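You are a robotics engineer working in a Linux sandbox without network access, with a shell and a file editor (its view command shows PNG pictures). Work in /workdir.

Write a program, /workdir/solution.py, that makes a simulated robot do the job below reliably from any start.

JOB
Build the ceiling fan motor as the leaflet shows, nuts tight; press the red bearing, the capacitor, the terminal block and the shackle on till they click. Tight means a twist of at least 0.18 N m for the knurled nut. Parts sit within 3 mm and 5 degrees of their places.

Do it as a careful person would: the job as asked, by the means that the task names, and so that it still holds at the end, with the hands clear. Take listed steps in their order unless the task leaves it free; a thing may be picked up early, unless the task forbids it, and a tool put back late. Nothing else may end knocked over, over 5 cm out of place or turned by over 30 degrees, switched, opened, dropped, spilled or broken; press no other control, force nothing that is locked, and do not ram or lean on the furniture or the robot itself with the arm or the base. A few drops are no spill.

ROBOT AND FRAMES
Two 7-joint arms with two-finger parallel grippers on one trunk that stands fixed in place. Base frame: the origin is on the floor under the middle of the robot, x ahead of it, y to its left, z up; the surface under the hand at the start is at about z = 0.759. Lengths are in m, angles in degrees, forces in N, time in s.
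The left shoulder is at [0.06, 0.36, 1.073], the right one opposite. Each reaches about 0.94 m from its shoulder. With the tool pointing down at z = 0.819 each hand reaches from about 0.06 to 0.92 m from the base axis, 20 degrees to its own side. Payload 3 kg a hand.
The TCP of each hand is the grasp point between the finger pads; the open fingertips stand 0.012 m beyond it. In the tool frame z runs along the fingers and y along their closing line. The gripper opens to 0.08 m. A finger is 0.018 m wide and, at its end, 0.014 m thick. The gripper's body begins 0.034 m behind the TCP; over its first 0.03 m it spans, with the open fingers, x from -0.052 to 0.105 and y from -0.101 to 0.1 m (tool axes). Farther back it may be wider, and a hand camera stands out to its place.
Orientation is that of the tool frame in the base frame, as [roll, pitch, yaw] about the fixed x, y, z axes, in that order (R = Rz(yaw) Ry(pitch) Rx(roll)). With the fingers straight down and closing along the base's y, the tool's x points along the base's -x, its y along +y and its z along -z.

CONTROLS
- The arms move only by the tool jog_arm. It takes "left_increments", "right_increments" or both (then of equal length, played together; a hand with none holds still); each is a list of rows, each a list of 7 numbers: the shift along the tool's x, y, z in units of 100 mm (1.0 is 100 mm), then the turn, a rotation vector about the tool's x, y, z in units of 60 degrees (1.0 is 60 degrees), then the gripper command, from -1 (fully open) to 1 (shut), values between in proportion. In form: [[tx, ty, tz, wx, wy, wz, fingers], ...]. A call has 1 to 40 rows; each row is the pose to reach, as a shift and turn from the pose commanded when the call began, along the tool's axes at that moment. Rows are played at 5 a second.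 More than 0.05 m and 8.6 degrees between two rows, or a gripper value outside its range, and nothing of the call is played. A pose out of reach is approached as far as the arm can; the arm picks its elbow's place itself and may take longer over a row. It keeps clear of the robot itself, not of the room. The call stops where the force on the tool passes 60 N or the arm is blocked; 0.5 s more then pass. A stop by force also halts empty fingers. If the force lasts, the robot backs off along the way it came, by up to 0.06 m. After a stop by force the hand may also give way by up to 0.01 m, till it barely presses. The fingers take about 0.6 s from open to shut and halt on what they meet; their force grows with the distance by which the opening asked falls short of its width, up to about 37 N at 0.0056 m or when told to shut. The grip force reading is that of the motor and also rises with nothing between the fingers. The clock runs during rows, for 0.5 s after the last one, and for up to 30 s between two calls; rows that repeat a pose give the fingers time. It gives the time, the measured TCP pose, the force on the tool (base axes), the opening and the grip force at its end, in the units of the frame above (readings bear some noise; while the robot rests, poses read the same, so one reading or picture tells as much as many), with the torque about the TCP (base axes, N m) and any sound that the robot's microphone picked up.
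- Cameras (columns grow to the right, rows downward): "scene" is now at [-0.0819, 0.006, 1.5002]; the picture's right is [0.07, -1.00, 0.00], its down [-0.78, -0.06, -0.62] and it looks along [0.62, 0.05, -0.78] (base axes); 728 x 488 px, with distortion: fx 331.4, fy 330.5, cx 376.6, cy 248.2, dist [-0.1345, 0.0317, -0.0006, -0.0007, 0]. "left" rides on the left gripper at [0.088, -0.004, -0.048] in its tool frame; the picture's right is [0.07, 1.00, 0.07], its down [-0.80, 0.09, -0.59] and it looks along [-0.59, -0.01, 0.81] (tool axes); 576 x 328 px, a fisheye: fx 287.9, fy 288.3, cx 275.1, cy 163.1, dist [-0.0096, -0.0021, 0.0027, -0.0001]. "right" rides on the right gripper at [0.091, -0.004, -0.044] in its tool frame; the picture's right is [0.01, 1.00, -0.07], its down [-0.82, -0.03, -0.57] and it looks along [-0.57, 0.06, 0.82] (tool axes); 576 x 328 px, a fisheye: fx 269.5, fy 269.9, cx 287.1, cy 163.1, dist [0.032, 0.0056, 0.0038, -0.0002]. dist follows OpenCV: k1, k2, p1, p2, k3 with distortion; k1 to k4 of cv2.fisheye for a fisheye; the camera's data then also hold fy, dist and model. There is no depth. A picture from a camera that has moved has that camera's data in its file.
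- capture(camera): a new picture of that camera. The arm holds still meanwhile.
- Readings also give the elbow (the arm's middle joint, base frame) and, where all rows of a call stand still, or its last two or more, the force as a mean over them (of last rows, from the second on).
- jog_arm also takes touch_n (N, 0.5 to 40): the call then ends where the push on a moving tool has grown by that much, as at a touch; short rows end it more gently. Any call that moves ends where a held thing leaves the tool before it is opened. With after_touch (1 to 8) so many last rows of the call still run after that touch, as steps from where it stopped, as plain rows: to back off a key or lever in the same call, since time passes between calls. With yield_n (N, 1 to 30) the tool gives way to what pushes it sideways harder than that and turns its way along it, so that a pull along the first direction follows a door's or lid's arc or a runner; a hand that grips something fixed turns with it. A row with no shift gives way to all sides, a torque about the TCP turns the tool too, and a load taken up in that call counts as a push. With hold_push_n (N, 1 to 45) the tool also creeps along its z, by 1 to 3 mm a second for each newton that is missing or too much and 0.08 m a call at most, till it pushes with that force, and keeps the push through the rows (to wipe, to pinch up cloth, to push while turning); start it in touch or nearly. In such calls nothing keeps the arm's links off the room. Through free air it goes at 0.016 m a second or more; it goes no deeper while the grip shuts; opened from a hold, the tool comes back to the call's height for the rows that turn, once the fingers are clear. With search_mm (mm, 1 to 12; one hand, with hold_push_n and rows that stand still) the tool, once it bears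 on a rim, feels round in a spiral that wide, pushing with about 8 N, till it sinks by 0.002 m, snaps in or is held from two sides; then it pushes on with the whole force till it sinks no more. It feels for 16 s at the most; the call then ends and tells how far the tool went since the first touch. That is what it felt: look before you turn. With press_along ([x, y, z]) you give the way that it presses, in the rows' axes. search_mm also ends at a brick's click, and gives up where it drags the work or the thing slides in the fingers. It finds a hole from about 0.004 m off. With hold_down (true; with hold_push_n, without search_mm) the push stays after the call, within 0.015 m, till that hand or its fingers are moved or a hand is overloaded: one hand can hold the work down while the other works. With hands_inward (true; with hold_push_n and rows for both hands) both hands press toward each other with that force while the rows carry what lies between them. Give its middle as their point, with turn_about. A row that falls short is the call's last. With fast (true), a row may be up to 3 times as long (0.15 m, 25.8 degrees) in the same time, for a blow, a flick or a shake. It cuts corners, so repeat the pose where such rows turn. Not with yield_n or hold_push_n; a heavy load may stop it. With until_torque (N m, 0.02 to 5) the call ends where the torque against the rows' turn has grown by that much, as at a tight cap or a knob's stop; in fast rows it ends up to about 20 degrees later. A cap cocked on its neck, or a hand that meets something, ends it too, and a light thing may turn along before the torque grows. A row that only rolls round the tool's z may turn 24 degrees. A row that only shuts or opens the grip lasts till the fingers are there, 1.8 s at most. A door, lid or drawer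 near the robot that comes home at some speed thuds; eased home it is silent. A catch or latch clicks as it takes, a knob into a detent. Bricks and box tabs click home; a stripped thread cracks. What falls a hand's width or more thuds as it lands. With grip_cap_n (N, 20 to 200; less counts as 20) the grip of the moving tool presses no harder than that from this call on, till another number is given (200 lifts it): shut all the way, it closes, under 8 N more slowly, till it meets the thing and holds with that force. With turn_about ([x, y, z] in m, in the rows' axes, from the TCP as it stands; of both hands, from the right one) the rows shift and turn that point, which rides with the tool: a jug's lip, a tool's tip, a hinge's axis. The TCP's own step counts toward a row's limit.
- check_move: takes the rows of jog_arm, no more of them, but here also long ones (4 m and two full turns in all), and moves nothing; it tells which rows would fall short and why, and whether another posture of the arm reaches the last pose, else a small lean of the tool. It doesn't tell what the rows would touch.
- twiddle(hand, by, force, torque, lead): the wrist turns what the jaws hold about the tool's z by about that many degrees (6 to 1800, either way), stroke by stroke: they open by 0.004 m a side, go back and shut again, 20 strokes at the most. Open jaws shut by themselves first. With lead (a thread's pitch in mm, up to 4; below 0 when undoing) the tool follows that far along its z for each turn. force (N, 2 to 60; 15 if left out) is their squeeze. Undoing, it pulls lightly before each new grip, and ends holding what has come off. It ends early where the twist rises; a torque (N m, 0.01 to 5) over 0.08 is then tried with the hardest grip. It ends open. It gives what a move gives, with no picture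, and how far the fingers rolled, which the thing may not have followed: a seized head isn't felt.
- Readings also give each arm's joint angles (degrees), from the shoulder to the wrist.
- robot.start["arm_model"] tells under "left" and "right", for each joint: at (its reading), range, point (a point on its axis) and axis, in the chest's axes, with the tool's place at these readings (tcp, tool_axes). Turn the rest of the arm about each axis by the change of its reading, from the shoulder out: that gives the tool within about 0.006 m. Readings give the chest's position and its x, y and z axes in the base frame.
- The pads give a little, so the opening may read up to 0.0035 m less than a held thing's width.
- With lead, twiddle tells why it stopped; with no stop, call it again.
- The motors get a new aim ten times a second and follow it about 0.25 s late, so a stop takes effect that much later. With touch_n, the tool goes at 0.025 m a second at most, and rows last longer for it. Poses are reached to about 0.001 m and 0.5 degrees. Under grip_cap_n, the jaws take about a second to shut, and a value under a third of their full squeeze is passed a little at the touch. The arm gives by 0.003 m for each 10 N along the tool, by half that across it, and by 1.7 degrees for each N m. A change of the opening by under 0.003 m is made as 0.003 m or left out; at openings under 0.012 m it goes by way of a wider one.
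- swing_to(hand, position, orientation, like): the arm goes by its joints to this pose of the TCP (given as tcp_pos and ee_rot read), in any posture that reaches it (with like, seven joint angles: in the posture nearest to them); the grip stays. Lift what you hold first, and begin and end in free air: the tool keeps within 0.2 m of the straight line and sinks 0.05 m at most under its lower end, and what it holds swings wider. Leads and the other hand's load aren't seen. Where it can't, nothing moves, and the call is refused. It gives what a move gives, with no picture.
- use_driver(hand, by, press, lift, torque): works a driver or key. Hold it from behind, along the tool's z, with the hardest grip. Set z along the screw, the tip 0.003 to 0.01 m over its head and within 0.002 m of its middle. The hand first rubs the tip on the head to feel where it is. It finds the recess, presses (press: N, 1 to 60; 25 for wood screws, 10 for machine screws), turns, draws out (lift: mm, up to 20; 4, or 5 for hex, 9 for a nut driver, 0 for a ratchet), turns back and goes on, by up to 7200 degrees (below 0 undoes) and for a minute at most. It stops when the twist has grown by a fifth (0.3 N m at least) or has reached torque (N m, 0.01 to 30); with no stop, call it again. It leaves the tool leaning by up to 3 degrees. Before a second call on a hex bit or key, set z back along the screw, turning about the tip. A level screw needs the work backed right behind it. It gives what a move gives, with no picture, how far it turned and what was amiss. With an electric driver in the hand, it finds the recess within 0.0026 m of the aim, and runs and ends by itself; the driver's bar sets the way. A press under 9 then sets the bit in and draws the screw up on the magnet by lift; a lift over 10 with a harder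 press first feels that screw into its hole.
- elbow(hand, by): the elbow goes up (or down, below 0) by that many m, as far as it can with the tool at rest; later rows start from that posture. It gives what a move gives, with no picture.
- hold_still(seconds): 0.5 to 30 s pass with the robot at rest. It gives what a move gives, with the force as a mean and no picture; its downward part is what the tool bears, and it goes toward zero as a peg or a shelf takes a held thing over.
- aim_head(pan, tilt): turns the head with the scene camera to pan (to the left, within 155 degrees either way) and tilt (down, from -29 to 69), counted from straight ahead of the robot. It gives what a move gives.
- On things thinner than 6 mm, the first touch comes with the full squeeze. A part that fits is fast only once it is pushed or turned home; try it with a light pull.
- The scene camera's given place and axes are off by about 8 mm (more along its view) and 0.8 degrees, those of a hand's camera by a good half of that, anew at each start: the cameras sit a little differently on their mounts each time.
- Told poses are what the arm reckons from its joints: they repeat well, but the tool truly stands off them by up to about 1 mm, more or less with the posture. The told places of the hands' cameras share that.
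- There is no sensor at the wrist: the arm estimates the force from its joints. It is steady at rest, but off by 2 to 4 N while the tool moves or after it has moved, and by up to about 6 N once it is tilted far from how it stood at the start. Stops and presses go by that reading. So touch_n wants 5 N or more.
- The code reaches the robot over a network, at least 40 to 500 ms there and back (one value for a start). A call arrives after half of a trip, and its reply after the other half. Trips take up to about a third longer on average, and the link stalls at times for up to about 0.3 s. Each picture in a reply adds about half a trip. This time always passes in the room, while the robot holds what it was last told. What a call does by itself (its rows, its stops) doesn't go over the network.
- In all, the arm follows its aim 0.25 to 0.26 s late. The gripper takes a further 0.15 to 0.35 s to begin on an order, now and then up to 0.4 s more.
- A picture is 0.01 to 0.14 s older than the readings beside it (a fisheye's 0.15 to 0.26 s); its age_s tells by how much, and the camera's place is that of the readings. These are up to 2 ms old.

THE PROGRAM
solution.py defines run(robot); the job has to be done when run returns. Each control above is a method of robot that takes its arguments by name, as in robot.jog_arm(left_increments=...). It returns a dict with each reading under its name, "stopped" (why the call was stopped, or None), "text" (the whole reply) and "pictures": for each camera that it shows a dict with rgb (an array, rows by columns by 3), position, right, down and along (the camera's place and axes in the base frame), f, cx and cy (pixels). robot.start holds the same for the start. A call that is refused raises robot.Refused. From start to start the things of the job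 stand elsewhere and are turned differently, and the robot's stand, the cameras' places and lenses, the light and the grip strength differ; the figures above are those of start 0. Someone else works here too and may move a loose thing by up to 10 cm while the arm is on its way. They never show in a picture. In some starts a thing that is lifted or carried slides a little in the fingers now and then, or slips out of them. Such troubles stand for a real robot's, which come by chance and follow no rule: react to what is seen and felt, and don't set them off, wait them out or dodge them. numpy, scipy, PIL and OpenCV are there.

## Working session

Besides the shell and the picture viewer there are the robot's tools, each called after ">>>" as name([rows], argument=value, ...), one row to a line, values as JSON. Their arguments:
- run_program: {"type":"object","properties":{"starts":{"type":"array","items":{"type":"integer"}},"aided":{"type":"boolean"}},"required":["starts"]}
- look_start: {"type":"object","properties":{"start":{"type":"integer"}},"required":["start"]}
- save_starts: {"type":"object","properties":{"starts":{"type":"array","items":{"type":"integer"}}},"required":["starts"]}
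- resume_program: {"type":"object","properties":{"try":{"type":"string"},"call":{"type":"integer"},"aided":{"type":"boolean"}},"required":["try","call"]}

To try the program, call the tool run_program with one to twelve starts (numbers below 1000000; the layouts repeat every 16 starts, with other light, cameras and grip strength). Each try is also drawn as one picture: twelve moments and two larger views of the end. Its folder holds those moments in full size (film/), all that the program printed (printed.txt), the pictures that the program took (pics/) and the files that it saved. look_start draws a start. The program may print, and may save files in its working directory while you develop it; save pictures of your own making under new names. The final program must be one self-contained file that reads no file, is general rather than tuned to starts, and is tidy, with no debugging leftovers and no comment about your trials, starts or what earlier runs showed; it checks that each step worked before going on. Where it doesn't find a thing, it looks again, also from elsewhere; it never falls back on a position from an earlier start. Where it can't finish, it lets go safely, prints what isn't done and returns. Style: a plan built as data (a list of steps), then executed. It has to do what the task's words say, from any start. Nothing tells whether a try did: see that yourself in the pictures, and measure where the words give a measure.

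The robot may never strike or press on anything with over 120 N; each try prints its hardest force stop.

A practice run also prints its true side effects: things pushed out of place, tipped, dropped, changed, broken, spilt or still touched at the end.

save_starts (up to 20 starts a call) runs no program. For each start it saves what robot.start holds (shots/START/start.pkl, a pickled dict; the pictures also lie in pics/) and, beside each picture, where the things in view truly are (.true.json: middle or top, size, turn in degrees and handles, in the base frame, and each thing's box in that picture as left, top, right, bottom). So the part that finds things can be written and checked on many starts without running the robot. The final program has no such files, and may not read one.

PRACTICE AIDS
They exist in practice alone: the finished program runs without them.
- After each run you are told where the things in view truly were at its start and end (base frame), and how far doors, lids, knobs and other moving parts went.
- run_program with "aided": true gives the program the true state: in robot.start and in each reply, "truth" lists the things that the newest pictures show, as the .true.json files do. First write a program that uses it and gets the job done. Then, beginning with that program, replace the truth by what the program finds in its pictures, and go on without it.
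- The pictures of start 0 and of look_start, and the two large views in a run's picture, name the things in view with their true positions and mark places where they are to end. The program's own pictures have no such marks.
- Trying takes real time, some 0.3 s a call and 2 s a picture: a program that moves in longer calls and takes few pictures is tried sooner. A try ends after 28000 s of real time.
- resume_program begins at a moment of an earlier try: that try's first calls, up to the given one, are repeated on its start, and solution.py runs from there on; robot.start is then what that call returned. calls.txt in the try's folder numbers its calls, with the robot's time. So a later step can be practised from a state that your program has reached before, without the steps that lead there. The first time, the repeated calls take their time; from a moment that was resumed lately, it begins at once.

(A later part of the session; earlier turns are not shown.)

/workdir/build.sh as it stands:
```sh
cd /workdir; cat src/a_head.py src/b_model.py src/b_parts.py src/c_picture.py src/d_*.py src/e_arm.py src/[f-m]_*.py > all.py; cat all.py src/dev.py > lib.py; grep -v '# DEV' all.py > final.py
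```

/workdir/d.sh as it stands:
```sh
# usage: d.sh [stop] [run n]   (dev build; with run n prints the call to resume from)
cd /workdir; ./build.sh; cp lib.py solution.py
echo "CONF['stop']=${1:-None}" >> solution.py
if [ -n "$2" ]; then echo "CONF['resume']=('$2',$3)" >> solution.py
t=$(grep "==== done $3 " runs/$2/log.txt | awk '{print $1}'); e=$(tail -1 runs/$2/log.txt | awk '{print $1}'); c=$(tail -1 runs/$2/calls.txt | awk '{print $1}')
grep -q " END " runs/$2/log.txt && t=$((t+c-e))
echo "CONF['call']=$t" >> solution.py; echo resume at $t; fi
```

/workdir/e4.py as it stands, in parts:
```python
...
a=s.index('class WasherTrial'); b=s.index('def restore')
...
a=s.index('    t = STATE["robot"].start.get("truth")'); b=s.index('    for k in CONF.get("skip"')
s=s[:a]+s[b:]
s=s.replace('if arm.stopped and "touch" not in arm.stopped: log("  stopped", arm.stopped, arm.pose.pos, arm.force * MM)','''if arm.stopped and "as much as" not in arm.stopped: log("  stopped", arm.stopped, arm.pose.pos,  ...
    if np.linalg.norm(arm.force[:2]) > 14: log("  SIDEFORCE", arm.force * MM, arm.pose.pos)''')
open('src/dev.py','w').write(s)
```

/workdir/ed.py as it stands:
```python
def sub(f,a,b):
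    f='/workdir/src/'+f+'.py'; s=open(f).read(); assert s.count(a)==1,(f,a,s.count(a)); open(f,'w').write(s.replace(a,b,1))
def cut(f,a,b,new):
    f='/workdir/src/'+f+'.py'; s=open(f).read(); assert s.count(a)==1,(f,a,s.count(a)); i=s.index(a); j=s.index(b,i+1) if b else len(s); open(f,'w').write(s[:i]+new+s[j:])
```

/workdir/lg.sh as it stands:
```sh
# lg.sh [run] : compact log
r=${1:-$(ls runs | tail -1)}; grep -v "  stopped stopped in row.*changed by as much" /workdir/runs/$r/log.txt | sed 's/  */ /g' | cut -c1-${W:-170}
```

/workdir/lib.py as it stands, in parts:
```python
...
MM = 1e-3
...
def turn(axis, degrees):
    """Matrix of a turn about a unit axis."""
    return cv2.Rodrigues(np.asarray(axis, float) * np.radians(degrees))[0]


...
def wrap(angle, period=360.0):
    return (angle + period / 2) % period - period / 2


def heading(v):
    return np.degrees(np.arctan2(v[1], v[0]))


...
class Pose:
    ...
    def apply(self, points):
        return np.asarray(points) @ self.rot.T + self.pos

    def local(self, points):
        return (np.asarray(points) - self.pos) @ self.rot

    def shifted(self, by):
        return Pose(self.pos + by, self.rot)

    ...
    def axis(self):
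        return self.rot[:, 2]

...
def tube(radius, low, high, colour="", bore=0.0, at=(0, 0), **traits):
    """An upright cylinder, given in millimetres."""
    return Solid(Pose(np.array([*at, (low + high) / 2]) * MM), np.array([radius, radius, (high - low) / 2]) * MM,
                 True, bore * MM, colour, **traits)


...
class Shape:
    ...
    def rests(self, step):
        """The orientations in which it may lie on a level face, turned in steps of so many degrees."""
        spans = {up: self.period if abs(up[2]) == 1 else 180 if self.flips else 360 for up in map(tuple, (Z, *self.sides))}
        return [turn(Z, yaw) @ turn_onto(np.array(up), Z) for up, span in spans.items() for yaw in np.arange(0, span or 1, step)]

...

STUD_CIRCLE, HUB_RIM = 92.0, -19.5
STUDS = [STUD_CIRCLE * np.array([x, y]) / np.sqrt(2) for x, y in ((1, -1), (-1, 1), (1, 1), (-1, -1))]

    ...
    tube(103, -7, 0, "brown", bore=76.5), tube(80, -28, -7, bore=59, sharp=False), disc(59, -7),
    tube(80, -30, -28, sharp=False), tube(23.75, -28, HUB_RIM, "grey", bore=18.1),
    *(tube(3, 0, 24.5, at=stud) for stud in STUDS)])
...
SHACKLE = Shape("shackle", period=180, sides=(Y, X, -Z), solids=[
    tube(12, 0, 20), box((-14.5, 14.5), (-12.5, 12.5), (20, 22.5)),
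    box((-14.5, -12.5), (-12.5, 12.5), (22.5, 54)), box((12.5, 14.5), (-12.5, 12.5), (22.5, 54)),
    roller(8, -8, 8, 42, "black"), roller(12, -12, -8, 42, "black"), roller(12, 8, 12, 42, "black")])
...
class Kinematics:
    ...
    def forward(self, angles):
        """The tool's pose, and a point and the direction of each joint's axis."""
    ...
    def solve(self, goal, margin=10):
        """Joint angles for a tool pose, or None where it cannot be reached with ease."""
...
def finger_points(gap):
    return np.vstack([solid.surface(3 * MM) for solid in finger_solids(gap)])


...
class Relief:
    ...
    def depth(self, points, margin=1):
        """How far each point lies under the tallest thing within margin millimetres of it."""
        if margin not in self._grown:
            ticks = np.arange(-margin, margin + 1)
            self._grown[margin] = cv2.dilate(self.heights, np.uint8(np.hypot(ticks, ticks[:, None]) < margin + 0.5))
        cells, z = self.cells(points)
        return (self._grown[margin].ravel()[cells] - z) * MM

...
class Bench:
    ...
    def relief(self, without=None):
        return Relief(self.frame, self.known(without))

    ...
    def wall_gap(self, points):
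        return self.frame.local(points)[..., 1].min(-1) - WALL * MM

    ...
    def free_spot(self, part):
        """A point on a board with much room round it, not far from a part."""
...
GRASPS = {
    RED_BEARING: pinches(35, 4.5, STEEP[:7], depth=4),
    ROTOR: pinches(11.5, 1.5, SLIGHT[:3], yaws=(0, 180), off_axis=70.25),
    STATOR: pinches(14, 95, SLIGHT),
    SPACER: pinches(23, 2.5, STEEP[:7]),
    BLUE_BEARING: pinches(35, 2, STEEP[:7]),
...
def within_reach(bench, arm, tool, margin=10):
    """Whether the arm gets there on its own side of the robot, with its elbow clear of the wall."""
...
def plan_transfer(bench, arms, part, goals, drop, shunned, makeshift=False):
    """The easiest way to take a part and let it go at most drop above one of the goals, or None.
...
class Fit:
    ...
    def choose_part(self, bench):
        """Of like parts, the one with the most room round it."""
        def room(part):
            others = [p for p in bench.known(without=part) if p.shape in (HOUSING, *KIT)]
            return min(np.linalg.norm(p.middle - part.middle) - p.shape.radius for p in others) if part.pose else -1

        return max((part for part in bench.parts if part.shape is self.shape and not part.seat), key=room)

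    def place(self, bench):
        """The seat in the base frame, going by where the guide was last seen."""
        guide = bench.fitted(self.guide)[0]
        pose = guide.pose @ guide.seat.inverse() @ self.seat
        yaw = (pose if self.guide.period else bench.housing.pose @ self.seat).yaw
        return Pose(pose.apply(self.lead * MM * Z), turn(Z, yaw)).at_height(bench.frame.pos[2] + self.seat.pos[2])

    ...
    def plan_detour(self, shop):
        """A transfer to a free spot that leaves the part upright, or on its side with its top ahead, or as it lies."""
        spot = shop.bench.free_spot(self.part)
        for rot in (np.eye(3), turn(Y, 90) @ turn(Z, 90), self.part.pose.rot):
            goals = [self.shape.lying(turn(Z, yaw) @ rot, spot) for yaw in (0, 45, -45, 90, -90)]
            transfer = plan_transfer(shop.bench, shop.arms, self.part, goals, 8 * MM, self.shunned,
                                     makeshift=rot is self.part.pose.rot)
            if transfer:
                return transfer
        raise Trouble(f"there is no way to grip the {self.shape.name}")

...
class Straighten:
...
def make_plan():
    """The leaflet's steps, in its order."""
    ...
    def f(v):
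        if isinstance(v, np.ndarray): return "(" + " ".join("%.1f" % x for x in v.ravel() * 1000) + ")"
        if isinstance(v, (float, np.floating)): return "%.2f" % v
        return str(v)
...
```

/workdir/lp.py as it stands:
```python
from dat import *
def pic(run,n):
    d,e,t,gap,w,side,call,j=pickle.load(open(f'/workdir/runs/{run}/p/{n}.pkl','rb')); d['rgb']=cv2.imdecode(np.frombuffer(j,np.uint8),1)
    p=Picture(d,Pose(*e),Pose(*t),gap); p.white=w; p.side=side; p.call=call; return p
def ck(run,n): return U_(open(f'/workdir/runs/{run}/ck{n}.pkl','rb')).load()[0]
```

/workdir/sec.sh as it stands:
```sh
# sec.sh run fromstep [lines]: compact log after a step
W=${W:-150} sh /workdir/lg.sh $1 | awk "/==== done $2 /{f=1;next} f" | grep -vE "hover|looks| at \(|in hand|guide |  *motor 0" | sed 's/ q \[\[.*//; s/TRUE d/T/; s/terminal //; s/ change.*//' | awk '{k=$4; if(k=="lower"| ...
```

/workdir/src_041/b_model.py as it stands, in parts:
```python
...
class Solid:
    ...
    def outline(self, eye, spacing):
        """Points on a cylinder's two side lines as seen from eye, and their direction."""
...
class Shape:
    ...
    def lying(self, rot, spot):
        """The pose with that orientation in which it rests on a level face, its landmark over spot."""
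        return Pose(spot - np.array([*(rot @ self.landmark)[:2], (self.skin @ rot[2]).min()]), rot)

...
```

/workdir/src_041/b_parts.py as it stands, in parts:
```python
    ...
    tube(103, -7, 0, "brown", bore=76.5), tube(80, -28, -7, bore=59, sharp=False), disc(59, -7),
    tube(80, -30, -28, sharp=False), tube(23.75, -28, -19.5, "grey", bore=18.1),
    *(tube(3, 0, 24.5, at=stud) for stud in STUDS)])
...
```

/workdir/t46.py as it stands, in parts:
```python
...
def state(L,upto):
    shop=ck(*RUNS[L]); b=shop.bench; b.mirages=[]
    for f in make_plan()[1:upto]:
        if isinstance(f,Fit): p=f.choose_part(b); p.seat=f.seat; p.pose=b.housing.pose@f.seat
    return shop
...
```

```bash
cd /workdir; cat > /tmp/e.py <<'E'
from ed import *
sub('b_parts','STUD_CIRCLE, HUB_RIM = 92.0, -19.5\n','HUB_RIM = -18.3  # where fingertips meet the rim of the housing\'s hub\nSTUD_CIRCLE = 92.0\n')
sub('b_parts','tube(23.75, -28, HUB_RIM,','tube(23.75, -28, -19.5,')
E
PYTHONPATH=. python /tmp/e.py; for s in 37 39; do echo $s; sh sec.sh 041_start$s 21 70 | grep -E "examine|plan|lower|TROU|gripped|found|inspect" | cut -c10-130; done
```

```text
37
 p218 examine shackle 0.49 (553.9 -415.9 772.8) tilt 90.00 yaw -87.39
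 p218 plan shackle right cost 0.99 pitch 90.00 open 46.00 yaws -357.39 -357.39 tilts 0.00 0.00 rise 0.00
 p219 gripped True 29.00 29.00 (0.5 -0.2 0.1) 53.60
 p220 lower 7 (-0.4 0.4 2.0) F (1.7 0.1 2.2) heard: snap
 p222 examine shackle 0.49 (523.3 -415.0 772.8) tilt 90.00 yaw -87.14
 p222 plan shackle right cost 0.99 pitch 90.00 open 46.00 yaws -357.14 -357.14 tilts 0.00 0.00 rise 0.00
 p223 gripped True 29.00 29.00 (0.5 -0.2 0.5) 53.60
 p224 lower 7 (-0.1 0.1 1.8) F (0.2 -0.4 2.4) heard: snap
 p226 examine shackle 0.50 (522.9 -414.9 772.8) tilt 90.00 yaw -87.05
 p226 plan shackle right cost 3.29 pitch 90.00 open 71.00 yaws -267.05 -267.05 tilts 0.00 0.00 rise 0.00
 p227 gripped True 52.60 54.00 (0.6 0.0 -0.2) 52.70
 p228 lower 7 (-0.7 0.1 2.4) F (1.4 -0.6 4.3) heard: snap
 p230 examine shackle 0.53 (521.1 -414.5 772.8) tilt 90.00 yaw -86.82
 p230 plan shackle right cost 5.51 pitch 120.00 open 46.00 yaws -356.82 -356.82 tilts 30.00 30.00 rise 0.00
 p231 gripped True 29.00 29.00 (-0.0 -0.3 -0.3) 52.90
 p232 lower 7 (-0.1 -0.0 2.1) F (1.7 -0.5 1.1) heard: snap
 p232 TROUBLE press on the shackle the shackle would not come to lie right ['attempt', 'do', 'fetch']
 p234 examine shackle 0.51 (523.2 -414.9 772.8) tilt 90.00 yaw -86.98
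 p234 plan shackle right cost 4.80 pitch 90.00 open 71.00 yaws -86.98 -86.98 tilts 0.00 0.00 rise 0.00
 p235 gripped True 52.90 54.00 (0.1 -0.4 -0.3) 53.20
 p236 lower 7 (0.4 -0.3 2.3) F (2.2 -1.2 1.7) heard: snap
 p238 examine shackle 0.52 (522.9 -415.0 772.8) tilt 90.00 yaw -87.50
 p238 plan shackle right cost 6.73 pitch 90.00 open 71.00 yaws -267.50 -312.50 tilts 30.00 30.00 rise 0.00
 p239 gripped True 53.10 54.00 (-0.1 -0.4 -0.5) 52.90
 p240 lower 7 (-0.2 0.1 1.9) F (2.7 -2.3 0.8) heard: snap
 p242 examine shackle 0.52 (518.1 -425.8 772.8) tilt 90.00 yaw -132.34
 p242 plan shackle right cost 14.56 pitch 45.00 open 46.00 yaws -222.34 -315.00 tilts 45.00 45.00 rise 0.00
 p243 gripped True 29.00 29.00 (-0.2 0.2 -0.1) 52.60
 p244 lower 7 (-0.3 -0.5 2.8) F (3.5 -1.1 1.4) heard: snap
 p246 examine shackle 0.47 (506.4 -426.3 787.3) tilt 0.00 yaw 134.55
 p246 plan shackle right cost 4.69 pitch 0.00 open 46.00 yaws -315.45 -0.63 tilts 0.00 0.00 rise 0.00
 p247 gripped True 29.00 29.00 (0.5 -0.1 0.0) 52.40
 p249 lower 7 (0.1 -0.1 1.0) F (2.3 0.0 1.6) 
 p251 inspect 0.46 0.47 (0.4 0.4 0.3) tilt 0.44 yaw 1.14 TRUE none
 p253 inspect 0.46 0.46 (-0.2 0.6 -1.2) tilt 0.68 yaw 1.49 TRUE none
 p255 END [('lower housing', [557.1, -69.8, 814.5])]
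39
 p211 examine shackle 0.54 (436.9 -378.5 771.7) tilt 90.00 yaw -103.36
 p211 plan shackle right cost 3.14 pitch 105.00 open 46.00 yaws -13.36 -13.36 tilts 15.00 15.00 rise 0.00
 p212 gripped True 29.10 29.00 (0.2 0.2 0.7) 45.20
 p213 lower 7 (0.6 -0.2 2.2) F (0.5 1.0 -0.4) heard: snap
 p215 examine shackle 0.55 (516.8 -357.5 771.7) tilt 90.00 yaw -103.12
 p215 plan shackle right cost 3.18 pitch 105.00 open 46.00 yaws -13.12 -13.12 tilts 15.00 15.00 rise 0.00
 p216 gripped True 29.10 29.00 (0.6 -0.2 0.2) 44.90
 p217 lower 7 (-0.1 -0.3 2.3) F (-0.2 -0.4 -0.4) heard: snap
 p219 examine shackle 0.55 (515.8 -357.6 771.7) tilt 90.00 yaw -102.89
 p219 plan shackle right cost 3.92 pitch 90.00 open 71.00 yaws -282.89 -282.89 tilts 15.00 15.00 rise 0.00
 p220 gripped True 53.10 54.00 (0.2 0.2 0.3) 44.90
 p221 lower 7 (0.2 0.4 2.1) F (-0.4 -0.7 -0.2) heard: snap
 p223 examine shackle 0.53 (516.1 -356.4 771.7) tilt 90.00 yaw -103.27
 p223 plan shackle right cost 3.99 pitch 90.00 open 71.00 yaws -283.27 -283.27 tilts 15.00 15.00 rise 0.00
 p224 gripped True 53.10 54.00 (-0.6 0.3 -0.6) 45.00
 p225 lower 7 (0.2 -0.1 2.2) F (-0.9 0.2 4.0) heard: snap
 p225 TROUBLE press on the shackle the shackle would not come to lie right ['attempt', 'do', 'fetch']
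 p227 examine shackle 0.50 (516.6 -357.5 771.7) tilt 90.00 yaw -103.71
 p227 plan shackle right cost 7.88 pitch 90.00 open 71.00 yaws -103.71 -13.71 tilts 15.00 15.00 rise 0.00
 p228 gripped True 53.10 54.00 (0.4 0.1 0.6) 44.90
 p229 lower 7 (0.2 0.0 2.0) F (0.3 -0.4 -0.7) heard: snap
 p231 examine shackle 0.49 (505.0 -339.3 771.7) tilt 90.00 yaw -13.75
 p231 plan shackle right cost 15.14 pitch 45.00 open 46.00 yaws -103.75 -315.00 tilts 45.00 45.00 rise 0.00
 p232 gripped True 29.10 29.00 (0.2 -0.4 -0.2) 44.50
 p233 lower 7 (0.6 0.2 2.1) F (-0.2 0.1 5.8) heard: snap
 p235 examine shackle 0.46 (502.8 -344.0 786.2) tilt 0.00 yaw 133.64
 p235 plan shackle right cost 1.77 pitch 0.00 open 46.00 yaws -316.36 -2.33 tilts 0.00 0.00 rise 0.00
 p236 gripped True 29.40 29.00 (-0.6 -0.3 -0.2) 45.30
 p238 lower 7 (-0.2 0.2 1.3) F (-0.8 0.9 2.5) 
 p240 inspect 0.47 0.47 (0.4 0.2 0.6) tilt 0.19 yaw 0.66 TRUE none
 p242 inspect 0.43 0.44 (0.1 0.1 -0.1) tilt 0.24 yaw 1.55 TRUE none
 p244 END [('lower housing', [450.5, -49.7, 813.4])]
```

```bash
cd /workdir; ./build.sh; cat > t56.py <<'E'
from t46 import *
for s in (37,39):
    shop=ck('041_start%d'%s,21); b=shop.bench; f=make_plan()[21]; p=f.part=f.choose_part(b)
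    print(p.pose.rot.round(2), p.middle, len(SHACKLE.spins))
    spot=b.free_spot(p); print(spot)
    c=b.relief(without=p)
    for g in GRASPS[SHACKLE]:
        for sp in SHACKLE.spins:
            t=p.pose@sp@g.tool
            if t.axis[2]<-0.3: print(round(g.width*1000),round(180-g.tool.tilt),round(180-t.tilt),round(wrap(t.yaw-180)),'clear',round(-c.depth(t.apply(finger_points(g.width))).max()*1000,1),round(b.relief().depth(t.apply(shop.arms[0].outline(g.width+7*MM)),1).max()*1000,1),within_reach(b,shop.arms[0],t))
    goals=[SHACKLE.lying(turn(Z,yaw)@turn(Y,90)@turn(Z,90),spot) for yaw in (0,45,-45,90,-90)]
    print(goals[0].rot.round(1),goals[0].pos)
E
OMP_NUM_THREADS=1 python t56.py; grep -n "def lying" -A8 src/b_model.py; grep -n "spins" -A4 src/b_model.py
```

```text
[[ 0.04  0.   -1.  ]
 [-1.    0.   -0.04]
 [ 0.    1.    0.  ]] [ 0.55389281 -0.4159703   0.7727519 ] 2
[ 0.50827632 -0.41572234  0.76025188]
29 30 60 2 clear 2.2 51.0 False
29 30 60 -178 clear 2.2 9.8 False
29 45 45 2 clear 2.6 14.3 False
29 45 45 -178 clear 2.6 -2.6 False
29 60 30 2 clear 3.7 -3.7 False
29 60 30 -178 clear 3.7 -3.7 False
29 75 15 2 clear 5.3 -5.3 False
29 75 15 -178 clear 5.3 -5.3 False
29 90 0 2 clear 7.5 -7.5 True
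29 90 0 -178 clear 7.5 -7.5 True
[[ 0. -0.  1.]
 [ 1.  0.  0.]
 [-0.  1.  0.]] [ 0.46631496 -0.41572234  0.77275188]
[[-0.24  0.   -0.97]
 [-0.97  0.    0.24]
 [ 0.    1.    0.  ]] [ 0.43638786 -0.37848645  0.77167729] 2
[ 0.50165238 -0.35345671  0.75917726]
29 30 60 -14 clear 2.2 55.8 False
29 30 60 166 clear 2.2 9.8 False
29 45 45 -14 clear 2.6 27.6 False
29 45 45 166 clear 2.6 -2.6 False
29 60 30 -14 clear 3.7 -3.2 False
29 60 30 166 clear 3.7 -3.7 False
29 75 15 -14 clear 5.3 -5.3 False
29 75 15 166 clear 5.3 -5.3 False
29 90 0 -14 clear 7.5 -7.5 False
29 90 0 166 clear 7.5 -7.5 False
[[ 0. -0.  1.]
 [ 1.  0.  0.]
 [-0.  1.  0.]] [ 0.45969102 -0.35345671  0.77167726]
205:    def lying(self, rot, spot):
206-        """The pose with that orientation in which it rests on a level face, its landmark over spot."""
207-        return Pose(spot - np.array([*(rot @ self.landmark)[:2], (self.skin @ rot[2]).min()]), rot)
208-
209-    def seen_from(self, eye):
210-        """The edges and the coloured points that are not hidden from eye by the part itself."""
211-        outlines = [np.hstack(s.outline(eye, self.spacing)) for s in self.body if s.round and s.sharp]
212-        groups = [np.vstack([self.sharp_edges, *outlines]), *self.patches.values()]
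213-        points = np.vstack([g[:, :3] for g in groups])
165:    def spins(self):
166-        """Turns about z that leave it looking the same."""
167-        return [Pose(rot=turn(Z, yaw)) for yaw in np.arange(0, 360, self.period or 10)]
168-
169-    def rests(self, step):
```

```bash
cd /workdir; cat > t57.py <<'E'
from t46 import *
for s in (37,39):
    shop=ck('041_start%d'%s,21); b=shop.bench; f=make_plan()[21]; p=f.part=f.choose_part(b); a=shop.arms[0]
    for g in GRASPS[SHACKLE]:
        for sp in SHACKLE.spins:
            t=p.pose@sp@g.tool
            if t.axis[2]<-0.8:
                q=a.kinematics.solve(t,-100); print(t.pos.round(3),t.axis.round(2),t.rot[:,0].round(2),None if q is None else (q.round(),[round(float(b.wall_gap(x[None])),2) for x in a.kinematics.forward(q)[1]], round(np.linalg.norm((a.kinematics.forward(q)[1][4]-a.kinematics.shoulder)[:2]),3)))
print(a.kinematics.limits)
E
OMP_NUM_THREADS=1 python t57.py
```

```text
[ 0.534 -0.417  0.779] [ 0.5   0.02 -0.87] [-0.87 -0.03 -0.5 ] (array([  -4.,   26.,    0.,  130.,  155.,    7., -160.]), [0.31, 0.31, 0.3, 0.3, 0.28, 0.28, 0.25], np.float64(0.442))
[ 0.534 -0.417  0.779] [ 0.5   0.02 -0.87] [0.87 0.03 0.5 ] (array([ -4.,  26.,   0., 130., 155.,   7.,  19.]), [0.31, 0.31, 0.3, 0.3, 0.28, 0.28, 0.25], np.float64(0.442))
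[ 0.536 -0.417  0.78 ] [ 0.26  0.01 -0.97] [-0.97 -0.04 -0.26] (array([  3.,  26.,   0., 139.,  71.,  -0., -70.]), [0.31, 0.31, 0.32, 0.32, 0.33, 0.33, 0.25], np.float64(0.391))
[ 0.536 -0.417  0.78 ] [ 0.26  0.01 -0.97] [0.97 0.04 0.26] (array([  3.,  26.,   0., 139.,  71.,  -0., 110.]), [0.31, 0.31, 0.32, 0.32, 0.33, 0.33, 0.25], np.float64(0.391))
[ 0.539 -0.417  0.78 ] [-0. -0. -1.] [-1.   -0.04  0.  ] (array([ -7.,  24.,   0., 139.,   0.,  17.,  -9.]), [0.31, 0.31, 0.3, 0.29, 0.27, 0.27, 0.26], np.float64(0.394))
[ 0.539 -0.417  0.78 ] [-0. -0. -1.] [ 1.    0.04 -0.  ] (array([  -7.,   24.,    0.,  139.,    0.,   17., -189.]), [0.31, 0.31, 0.3, 0.29, 0.27, 0.27, 0.26], np.float64(0.394))
[ 0.417 -0.374  0.778] [ 0.49 -0.12 -0.87] [-0.84  0.21 -0.5 ] (array([  -3.,   15.,    0.,  152., -162.,   18., -188.]), [0.27, 0.27, 0.27, 0.27, 0.27, 0.27, 0.29], np.float64(0.328))
[ 0.417 -0.374  0.778] [ 0.49 -0.12 -0.87] [ 0.84 -0.21  0.5 ] (array([  -3.,   15.,    0.,  152., -162.,   17.,   -8.]), [0.27, 0.27, 0.27, 0.27, 0.27, 0.27, 0.29], np.float64(0.328))
[ 0.419 -0.374  0.778] [ 0.25 -0.06 -0.97] [-0.94  0.23 -0.26] (array([  3.,  19.,   0., 167.,  13., -20.,   5.]), [0.27, 0.27, 0.28, 0.29, 0.3, 0.3, 0.28], np.float64(0.224))
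[ 0.419 -0.374  0.778] [ 0.25 -0.06 -0.97] [ 0.94 -0.23  0.26] (array([   3.,   19.,    0.,  167.,   13.,  -20., -175.]), [0.27, 0.27, 0.28, 0.29, 0.3, 0.3, 0.28], np.float64(0.224))
[ 0.422 -0.375  0.779] [-0. -0. -1.] [-0.97  0.24  0.  ] (array([ -2.,  14.,   0., 161.,   0.,   5.,  12.]), [0.27, 0.27, 0.27, 0.28, 0.28, 0.28, 0.28], np.float64(0.274))
[ 0.422 -0.375  0.779] [-0. -0. -1.] [ 0.97 -0.24 -0.  ] (array([  -2.,   14.,    0.,  161.,    0.,    5., -168.]), [0.27, 0.27, 0.27, 0.28, 0.28, 0.28, 0.28], np.float64(0.274))
[[-164.  164.]
 [ -99.   99.]
 [-164.  164.]
 [   6.  174.]
 [-164.  164.]
 [ -33.  179.]
 [-209.  119.]]
```

```bash
cd /workdir; cat > /tmp/e.py <<'E'
from ed import *
cut('j_steps','''        spot = shop.bench.free_spot(self.part)''','''            if transfer:''','''        spot, lie = shop.bench.free_spot(self.part), self.part.pose
        ways = ((np.eye(3), False), (turn(Y, 90) @ turn(Z, 90), False),
                (turn(Z, -heading(lie.axis)) @ lie.rot, True), (lie.rot, True))
        for rot, makeshift in ways:
            goals = [self.shape.lying(turn(Z, yaw) @ rot, spot) for yaw in (0, 45, -45, 90, -90)]
            transfer = plan_transfer(shop.bench, shop.arms, self.part, goals, 8 * MM, self.shunned, makeshift)
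''')
E
PYTHONPATH=. python /tmp/e.py; ./d.sh None; cat > t58.py <<'E'
from t46 import *
def chain(shop,f,p):
    b=shop.bench; out=''
    for k in range(6):
        d=p.pose.tilt<20 and plan_transfer(b,shop.arms,p,[f.place(b)],f.drop*MM,f.shunned)
        if d: return out+'D'
        try: t=f.plan_detour(shop)
        except Trouble: return out+'NONE'
        f.shunned.append(p.pose@t.grasp.tool); p.pose=t.goal@t.spin; out+='%.0f '%p.pose.tilt
    return out+'LOOP'
if __name__=='__main__':
  for s in (37,39):
    shop=ck('041_start%d'%s,21); b=shop.bench; f=make_plan()[21]; p=f.part=f.choose_part(b)
    print(s,chain(shop,f,p))
E
OMP_NUM_THREADS=1 python t58.py
```

```text
37 90 0 D
39 90 0 D
```

```bash
cd /workdir; cat > t59.py <<'E'
from t58 import *
rng=np.random.default_rng(int(sys.argv[1])); t0=time.time()
while time.time()-t0<480:
    L=rng.choice(list(RUNS)); k=rng.choice([1,4,5,11,14,16,17,18,19,21])
    shop=state(L,k); b=shop.bench; f=make_plan()[k]; p=f.part=f.choose_part(b)
    if not p.pose: continue
    a=p.middle; r=b.relief(without=p); rests=list(p.shape.rests(30))
    for _ in range(50):
        pt=a+(f.place(b).pos-a)*rng.random()+rng.normal(0,.04,3); rot=turn(Z,rng.random()*360)@rests[rng.integers(len(rests)) if rng.random()<.6 else 0]
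        pose=p.shape.lying(rot,pt); sk=pose.apply(p.shape.skin); d=r.depth(sk); h=d+sk[:,2]
        loc=b.frame.local(pt)*1000
        if np.ptp(h)<1e-3 and h.max()<b.floors[1]+1e-3 and loc[0]>-150 and loc[1]>-570: break
    p.pose=pose.shifted(d.max()*Z); tilt=p.pose.tilt; hd=heading(p.pose.axis)
    print(L,p.shape.name,loc[:2].round(),'tilt %.0f hd %.0f:'%(tilt,hd),chain(shop,f,p),flush=True)
E
(OMP_NUM_THREADS=1 timeout 560 python t59.py 1 > /tmp/o1 2>&1 &); OMP_NUM_THREADS=1 timeout 560 python t59.py 2 > /tmp/o2 2>&1; sleep 5; cat /tmp/o1 /tmp/o2 | wc -l;  cat /tmp/o1 /tmp/o2 | sed 's/.*: //' | sort | uniq -c | sort -rn; cat /tmp/o1 /tmp/o2 | grep -E "NONE|LOOP|Error"
```

```text
366
    184 D
    105 90 90 90 90 90 90 LOOP
     35 0 D
     21 90 0 D
     14 180 180 180 180 180 180 LOOP
      5 NONE
      1 90 90 90 90 0 D
      1 90 90 90 0 D
7 collar [ -53. -291.] tilt 90 hd 13: 90 90 90 90 90 90 LOOP
0 terminal block [  61. -209.] tilt 180 hd -126: 180 180 180 180 180 180 LOOP
4 terminal block [ -12. -280.] tilt 90 hd 61: 90 90 90 90 90 90 LOOP
14 blue bearing [ 102. -189.] tilt 90 hd 101: 90 90 90 90 90 90 LOOP
8 terminal block [  69. -394.] tilt 90 hd -37: 90 90 90 90 90 90 LOOP
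15 terminal block [-110. -374.] tilt 180 hd -57: 180 180 180 180 180 180 LOOP
3 nut [ 52. 127.] tilt 90 hd -117: 90 90 90 90 90 90 LOOP
1 collar [ -17. -259.] tilt 90 hd -158: 90 90 90 90 90 90 LOOP
9 red bearing [   4. -142.] tilt 90 hd 53: 90 90 90 90 90 90 LOOP
0 collar [ -28. -180.] tilt 90 hd 137: 90 90 90 90 90 90 LOOP
9 red bearing [ -46. -158.] tilt 90 hd 65: 90 90 90 90 90 90 LOOP
6 blue bearing [ 113. -159.] tilt 90 hd -93: 90 90 90 90 90 90 LOOP
3 nut [-36. 189.] tilt 90 hd -123: 90 90 90 90 90 90 LOOP
0 brass spacer [  17. -258.] tilt 90 hd -97: 90 90 90 90 90 90 LOOP
15 nut [142. -77.] tilt 90 hd 159: NONE
0 nut [-99. 203.] tilt 90 hd -121: NONE
9 collar [ -21. -310.] tilt 90 hd 135: 90 90 90 90 90 90 LOOP
6 blue bearing [  55. -178.] tilt 90 hd -142: 90 90 90 90 90 90 LOOP
0 nut [-100.  227.] tilt 180 hd -59: 180 180 180 180 180 180 LOOP
12 nut [-142.   84.] tilt 90 hd -24: 90 90 90 90 90 90 LOOP
12 collar [  62. -144.] tilt 90 hd -7: 90 90 90 90 90 90 LOOP
4 red bearing [ -28. -133.] tilt 90 hd -61: 90 90 90 90 90 90 LOOP
11 blue bearing [  -6. -226.] tilt 90 hd -103: 90 90 90 90 90 90 LOOP
2 blue bearing [ -43. -224.] tilt 90 hd 7: 90 90 90 90 90 90 LOOP
7 terminal block [ -47. -298.] tilt 90 hd 173: 90 90 90 90 90 90 LOOP
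11 terminal block [ -93. -286.] tilt 90 hd -144: 90 90 90 90 90 90 LOOP
6 capacitor [  44. -176.] tilt 90 hd 154: 90 90 90 90 90 90 LOOP
14 blue bearing [  18. -234.] tilt 90 hd 11: 90 90 90 90 90 90 LOOP
6 terminal block [ -25. -174.] tilt 90 hd 154: 90 90 90 90 90 90 LOOP
2 collar [  -1. -264.] tilt 90 hd 88: 90 90 90 90 90 90 LOOP
8 collar [-109. -386.] tilt 90 hd 97: 90 90 90 90 90 90 LOOP
1 red bearing [  21. -148.] tilt 90 hd 149: 90 90 90 90 90 90 LOOP
7 red bearing [  32. -153.] tilt 90 hd 129: 90 90 90 90 90 90 LOOP
12 blue bearing [ -52. -140.] tilt 90 hd -152: 90 90 90 90 90 90 LOOP
7 blue bearing [  44. -155.] tilt 90 hd -117: 90 90 90 90 90 90 LOOP
11 blue bearing [  62. -172.] tilt 90 hd -96: 90 90 90 90 90 90 LOOP
4 brass spacer [ 103. -189.] tilt 90 hd -89: 90 90 90 90 90 90 LOOP
9 brass spacer [   3. -255.] tilt 90 hd -100: 90 90 90 90 90 90 LOOP
15 blue bearing [ -11. -179.] tilt 90 hd 71: 90 90 90 90 90 90 LOOP
5 brass spacer [ -35. -160.] tilt 90 hd 118: 90 90 90 90 90 90 LOOP
1 red bearing [ -14. -175.] tilt 90 hd -51: 90 90 90 90 90 90 LOOP
1 blue bearing [ -11. -196.] tilt 90 hd 48: 90 90 90 90 90 90 LOOP
6 capacitor [   6. -194.] tilt 90 hd 107: 90 90 90 90 90 90 LOOP
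11 shackle [  15. -400.] tilt 180 hd 129: 180 180 180 180 180 180 LOOP
2 nut [  9. 169.] tilt 90 hd 160: 90 90 90 90 90 90 LOOP
5 collar [ -61. -336.] tilt 90 hd 129: 90 90 90 90 90 90 LOOP
2 terminal block [  -6. -222.] tilt 90 hd 61: 90 90 90 90 90 90 LOOP
0 red bearing [ -34. -146.] tilt 90 hd 3: 90 90 90 90 90 90 LOOP
9 red bearing [ -13. -187.] tilt 90 hd -123: 90 90 90 90 90 90 LOOP
12 blue bearing [  27. -233.] tilt 90 hd -130: 90 90 90 90 90 90 LOOP
2 collar [  -7. -294.] tilt 90 hd -154: 90 90 90 90 90 90 LOOP
6 nut [ -5. 222.] tilt 90 hd -125: 90 90 90 90 90 90 LOOP
14 terminal block [ -29. -322.] tilt 90 hd 99: 90 90 90 90 90 90 LOOP
15 collar [  -3. -237.] tilt 90 hd -53: 90 90 90 90 90 90 LOOP
4 red bearing [ -27. -153.] tilt 90 hd 144: 90 90 90 90 90 90 LOOP
8 nut [-130.   20.] tilt 180 hd -27: 180 180 180 180 180 180 LOOP
8 terminal block [  50. -150.] tilt 180 hd -84: 180 180 180 180 180 180 LOOP
1 brass spacer [  59. -240.] tilt 90 hd 80: 90 90 90 90 90 90 LOOP
1 nut [115. -54.] tilt 0 hd 0: NONE
5 collar [  -7. -219.] tilt 90 hd 177: 90 90 90 90 90 90 LOOP
15 blue bearing [ -14. -143.] tilt 90 hd -27: 90 90 90 90 90 90 LOOP
12 blue bearing [ -19. -252.] tilt 90 hd -128: 90 90 90 90 90 90 LOOP
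0 collar [  15. -172.] tilt 90 hd 61: 90 90 90 90 90 90 LOOP
7 blue bearing [ -22. -146.] tilt 90 hd 64: 90 90 90 90 90 90 LOOP
5 red bearing [ -39. -159.] tilt 90 hd -126: 90 90 90 90 90 90 LOOP
8 nut [-146.  -70.] tilt 180 hd -120: 180 180 180 180 180 180 LOOP
12 blue bearing [  53. -152.] tilt 90 hd 80: 90 90 90 90 90 90 LOOP
12 nut [-63. 173.] tilt 90 hd 34: 90 90 90 90 90 90 LOOP
15 nut [-122.   83.] tilt 90 hd 172: 90 90 90 90 90 90 LOOP
15 red bearing [  20. -158.] tilt 90 hd -54: 90 90 90 90 90 90 LOOP
8 brass spacer [  78. -246.] tilt 90 hd 130: 90 90 90 90 90 90 LOOP
8 blue bearing [ -23. -214.] tilt 90 hd 88: 90 90 90 90 90 90 LOOP
12 nut [-116.  155.] tilt 180 hd 1: 180 180 180 180 180 180 LOOP
2 brass spacer [  61. -246.] tilt 90 hd -150: 90 90 90 90 90 90 LOOP
6 terminal block [  27. -374.] tilt 180 hd 102: 180 180 180 180 180 180 LOOP
15 red bearing [ -25. -164.] tilt 90 hd 20: 90 90 90 90 90 90 LOOP
4 brass spacer [  12. -178.] tilt 90 hd -70: 90 90 90 90 90 90 LOOP
11 terminal block [ -55. -138.] tilt 90 hd -161: 90 90 90 90 90 90 LOOP
0 red bearing [  14. -187.] tilt 90 hd -150: 90 90 90 90 90 90 LOOP
11 brass spacer [   1. -273.] tilt 90 hd -42: 90 90 90 90 90 90 LOOP
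1 terminal block [  -4. -444.] tilt 90 hd 106: 90 90 90 90 90 90 LOOP
7 collar [ -57. -382.] tilt 90 hd 121: 90 90 90 90 90 90 LOOP
8 blue bearing [  67. -228.] tilt 90 hd -170: 90 90 90 90 90 90 LOOP
1 blue bearing [ -16. -184.] tilt 90 hd -53: 90 90 90 90 90 90 LOOP
2 red bearing [  63. -207.] tilt 90 hd 5: 90 90 90 90 90 90 LOOP
15 blue bearing [   3. -155.] tilt 90 hd 123: 90 90 90 90 90 90 LOOP
6 brass spacer [  19. -286.] tilt 90 hd -152: 90 90 90 90 90 90 LOOP
6 collar [ -33. -216.] tilt 90 hd 170: 90 90 90 90 90 90 LOOP
0 brass spacer [   4. -157.] tilt 90 hd 134: 90 90 90 90 90 90 LOOP
5 red bearing [  28. -141.] tilt 90 hd -78: 90 90 90 90 90 90 LOOP
7 collar [ -93. -426.] tilt 90 hd 51: 90 90 90 90 90 90 LOOP
8 collar [ -81. -139.] tilt 90 hd -76: 90 90 90 90 90 90 LOOP
6 brass spacer [  18. -190.] tilt 90 hd -138: 90 90 90 90 90 90 LOOP
1 brass spacer [ -33. -257.] tilt 90 hd 113: 90 90 90 90 90 90 LOOP
7 blue bearing [  29. -248.] tilt 90 hd -14: 90 90 90 90 90 90 LOOP
11 brass spacer [ -10. -270.] tilt 90 hd 7: 90 90 90 90 90 90 LOOP
15 blue bearing [  -8. -150.] tilt 90 hd -146: 90 90 90 90 90 90 LOOP
0 brass spacer [  51. -244.] tilt 90 hd -102: 90 90 90 90 90 90 LOOP
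10 blue bearing [  16. -193.] tilt 90 hd 50: 90 90 90 90 90 90 LOOP
8 capacitor [  35. -212.] tilt 90 hd 67: 90 90 90 90 90 90 LOOP
1 shackle [ -17. -217.] tilt 180 hd 180: 180 180 180 180 180 180 LOOP
0 red bearing [111. -15.] tilt 90 hd 165: NONE
10 collar [   4. -170.] tilt 90 hd 68: 90 90 90 90 90 90 LOOP
12 nut [-121.   87.] tilt 90 hd 128: 90 90 90 90 90 90 LOOP
6 nut [  6. 168.] tilt 90 hd 165: 90 90 90 90 90 90 LOOP
2 nut [-50. 157.] tilt 90 hd -168: 90 90 90 90 90 90 LOOP
5 brass spacer [  26. -169.] tilt 90 hd 81: 90 90 90 90 90 90 LOOP
3 red bearing [  33. -129.] tilt 90 hd -82: 90 90 90 90 90 90 LOOP
11 terminal block [ -83. -216.] tilt 90 hd -128: 90 90 90 90 90 90 LOOP
7 shackle [  37. -177.] tilt 180 hd 37: 180 180 180 180 180 180 LOOP
14 collar [  17. -245.] tilt 90 hd -90: 90 90 90 90 90 90 LOOP
9 brass spacer [ -16. -140.] tilt 90 hd 72: 90 90 90 90 90 90 LOOP
6 brass spacer [  49. -211.] tilt 90 hd -35: 90 90 90 90 90 90 LOOP
6 terminal block [-106. -325.] tilt 90 hd -123: 90 90 90 90 90 90 LOOP
12 red bearing [   7. -149.] tilt 90 hd -179: 90 90 90 90 90 90 LOOP
1 terminal block [ -13. -362.] tilt 180 hd 104: 180 180 180 180 180 180 LOOP
11 nut [-47. 259.] tilt 180 hd -120: 180 180 180 180 180 180 LOOP
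9 nut [117. -35.] tilt 180 hd 160: NONE
15 nut [-40. 135.] tilt 90 hd -16: 90 90 90 90 90 90 LOOP
6 red bearing [ -27. -187.] tilt 90 hd -53: 90 90 90 90 90 90 LOOP
8 capacitor [  30. -144.] tilt 180 hd -85: 180 180 180 180 180 180 LOOP
6 brass spacer [ -34. -157.] tilt 90 hd -99: 90 90 90 90 90 90 LOOP
14 blue bearing [  22. -241.] tilt 90 hd -173: 90 90 90 90 90 90 LOOP
10 red bearing [ -18. -157.] tilt 90 hd -26: 90 90 90 90 90 90 LOOP
```

```bash
cd /workdir; sed -n 128,176p src/b_model.py; sed -n 50,98p src/d_wide.py
```

```text
    name: str
    solids: list
    period: float = 0.0
    flips: bool = False
    sides: tuple = ()
    least: float = 0.28

    @cached_property
    def body(self):
        return [s for s in self.solids if not s.paint]

    @cached_property
    def skin(self):
        return np.vstack([s.surface(max(4 * MM, s.half[0] / 10)) for s in self.body])

    @cached_property
    def fine_skin(self):
        return np.vstack([s.surface(1.5 * MM) for s in self.body])

    @cached_property
    def height(self):
        return self.skin[:, 2].max()

    @cached_property
    def radius(self):
        return np.linalg.norm(self.skin[:, :2], axis=1).max()

    @cached_property
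    def middle(self):
        return self.height / 2 * Z

    @cached_property
    def landmark(self):
        """The middle of its main colour."""
        return next(iter(self.patches.values()))[:, 2].mean() * Z

    @cached_property
    def spins(self):
        """Turns about z that leave it looking the same."""
        return [Pose(rot=turn(Z, yaw)) for yaw in np.arange(0, 360, self.period or 10)]

    def rests(self, step):
        """The orientations in which it may lie on a level face, turned in steps of so many degrees."""
        spans = {up: self.period if abs(up[2]) == 1 else 180 if self.flips else 360 for up in map(tuple, (Z, *self.sides))}
        return [turn(Z, yaw) @ turn_onto(np.array(up), Z) for up, span in spans.items() for yaw in np.arange(0, span or 1, step)]

    @cached_property
    def spacing(self):
        return np.clip(self.radius / 14, 1.5 * MM, 4 * MM)
    """Fits a pose, keeping it level, and on one of the floors, where it nearly is so."""
    pose = fit(shape, pose, pictures, blockers=blockers)
    ups = [Z, -Z, *((X, -X, Y, -Y) if shape.period else [unit(pose.rot[2] * (1, 1, 0))])]
    up = max((pose.rot @ up for up in ups), key=lambda v: v[2])
    lean = np.radians(angle_between(up, Z)) * shape.radius
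    if lean > 3.5 * MM:
        return pose
    level = fit(shape, pose.turned(turn_onto(up, Z), about=shape.middle), pictures, LEVEL, FINE, blockers)
    for floor in floors:
        drop = level.apply(shape.skin)[:, 2].min() - floor
        if abs(drop) < 1.2 * MM:
            level = fit(shape, level.shifted(-drop * Z), pictures, SLIDE, FINE, blockers)
    if lean < 1.5 * MM:
        return level
    leaning, upright = (match(shape, way, pictures, blockers=blockers)[0] for way in (pose, level))
    return pose if leaning > 1.12 * upright else level


def recognise(shape, spot, pictures, floors, blockers=()):
    """The score and pose of the likeliest way that the shape lies on a floor, about in line with a spot."""
    pictures = closest_views(pictures, spot)
    sight = sum((unit(picture.pose.pos - spot) for picture in pictures), 1e-6 * Z)
    slant, level = np.array([X, Y, sight / sight[2]]), np.mean(floors)

    def best(poses, shifts, count):
        return [pose for _, pose in ranked_matches(shape, poses, pictures, shifts)[:count]]

    poses = [shape.lying(rot, np.array([*spot[:2], level])) for rot in shape.rests(min(15, np.degrees(5 * MM / shape.radius)))]
    poses = [pose.shifted((pose.apply(shape.landmark) - spot) @ slant * (1, 1, 0)) for pose in poses]
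    reach = 16 if shape.height > 40 * MM else 10
    wide, near = np.arange(-reach, reach + 1, 2) * MM, np.arange(-4.5, 5, 1.5) * MM
    poses = best(poses, lattice(wide, wide, np.array(floors) - level) @ slant, 3)
    leaning = [pose.turned(turn(axis, min(22, np.degrees(8 * MM / shape.radius))), about=shape.middle)
               for pose in poses[:2] for axis in spokes(8)]
    poses += best(leaning, lattice(near, near, 2 * near[2:5]), 2)
    score, pose = best_match(shape, [steady(shape, pose, pictures, floors) for pose in poses], pictures, blockers=blockers)
    if shape in (HOUSING, COVER) and score > shape.least:  # only their studs and holes show how they are turned
        turned = best([pose @ Pose(rot=turn(Z, yaw)) for yaw in range(-45, 45)], np.zeros((1, 3)), 1)[0]
        return best_match(shape, [steady(shape, turned, pictures, floors)], pictures, blockers=blockers)
    return score, pose


def reconsider(shape, pose, pictures, floors, blockers=()):
    """The score and pose of a part that is known roughly, with all other ways it could lie there tried again."""
    spot, pose = pose.apply(shape.landmark), steady(shape, pose, pictures, floors, blockers)
    return max((match(shape, pose, pictures, blockers=blockers)[0], pose),
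               recognise(shape, spot, pictures, floors, blockers), key=lambda f: f[0])
```

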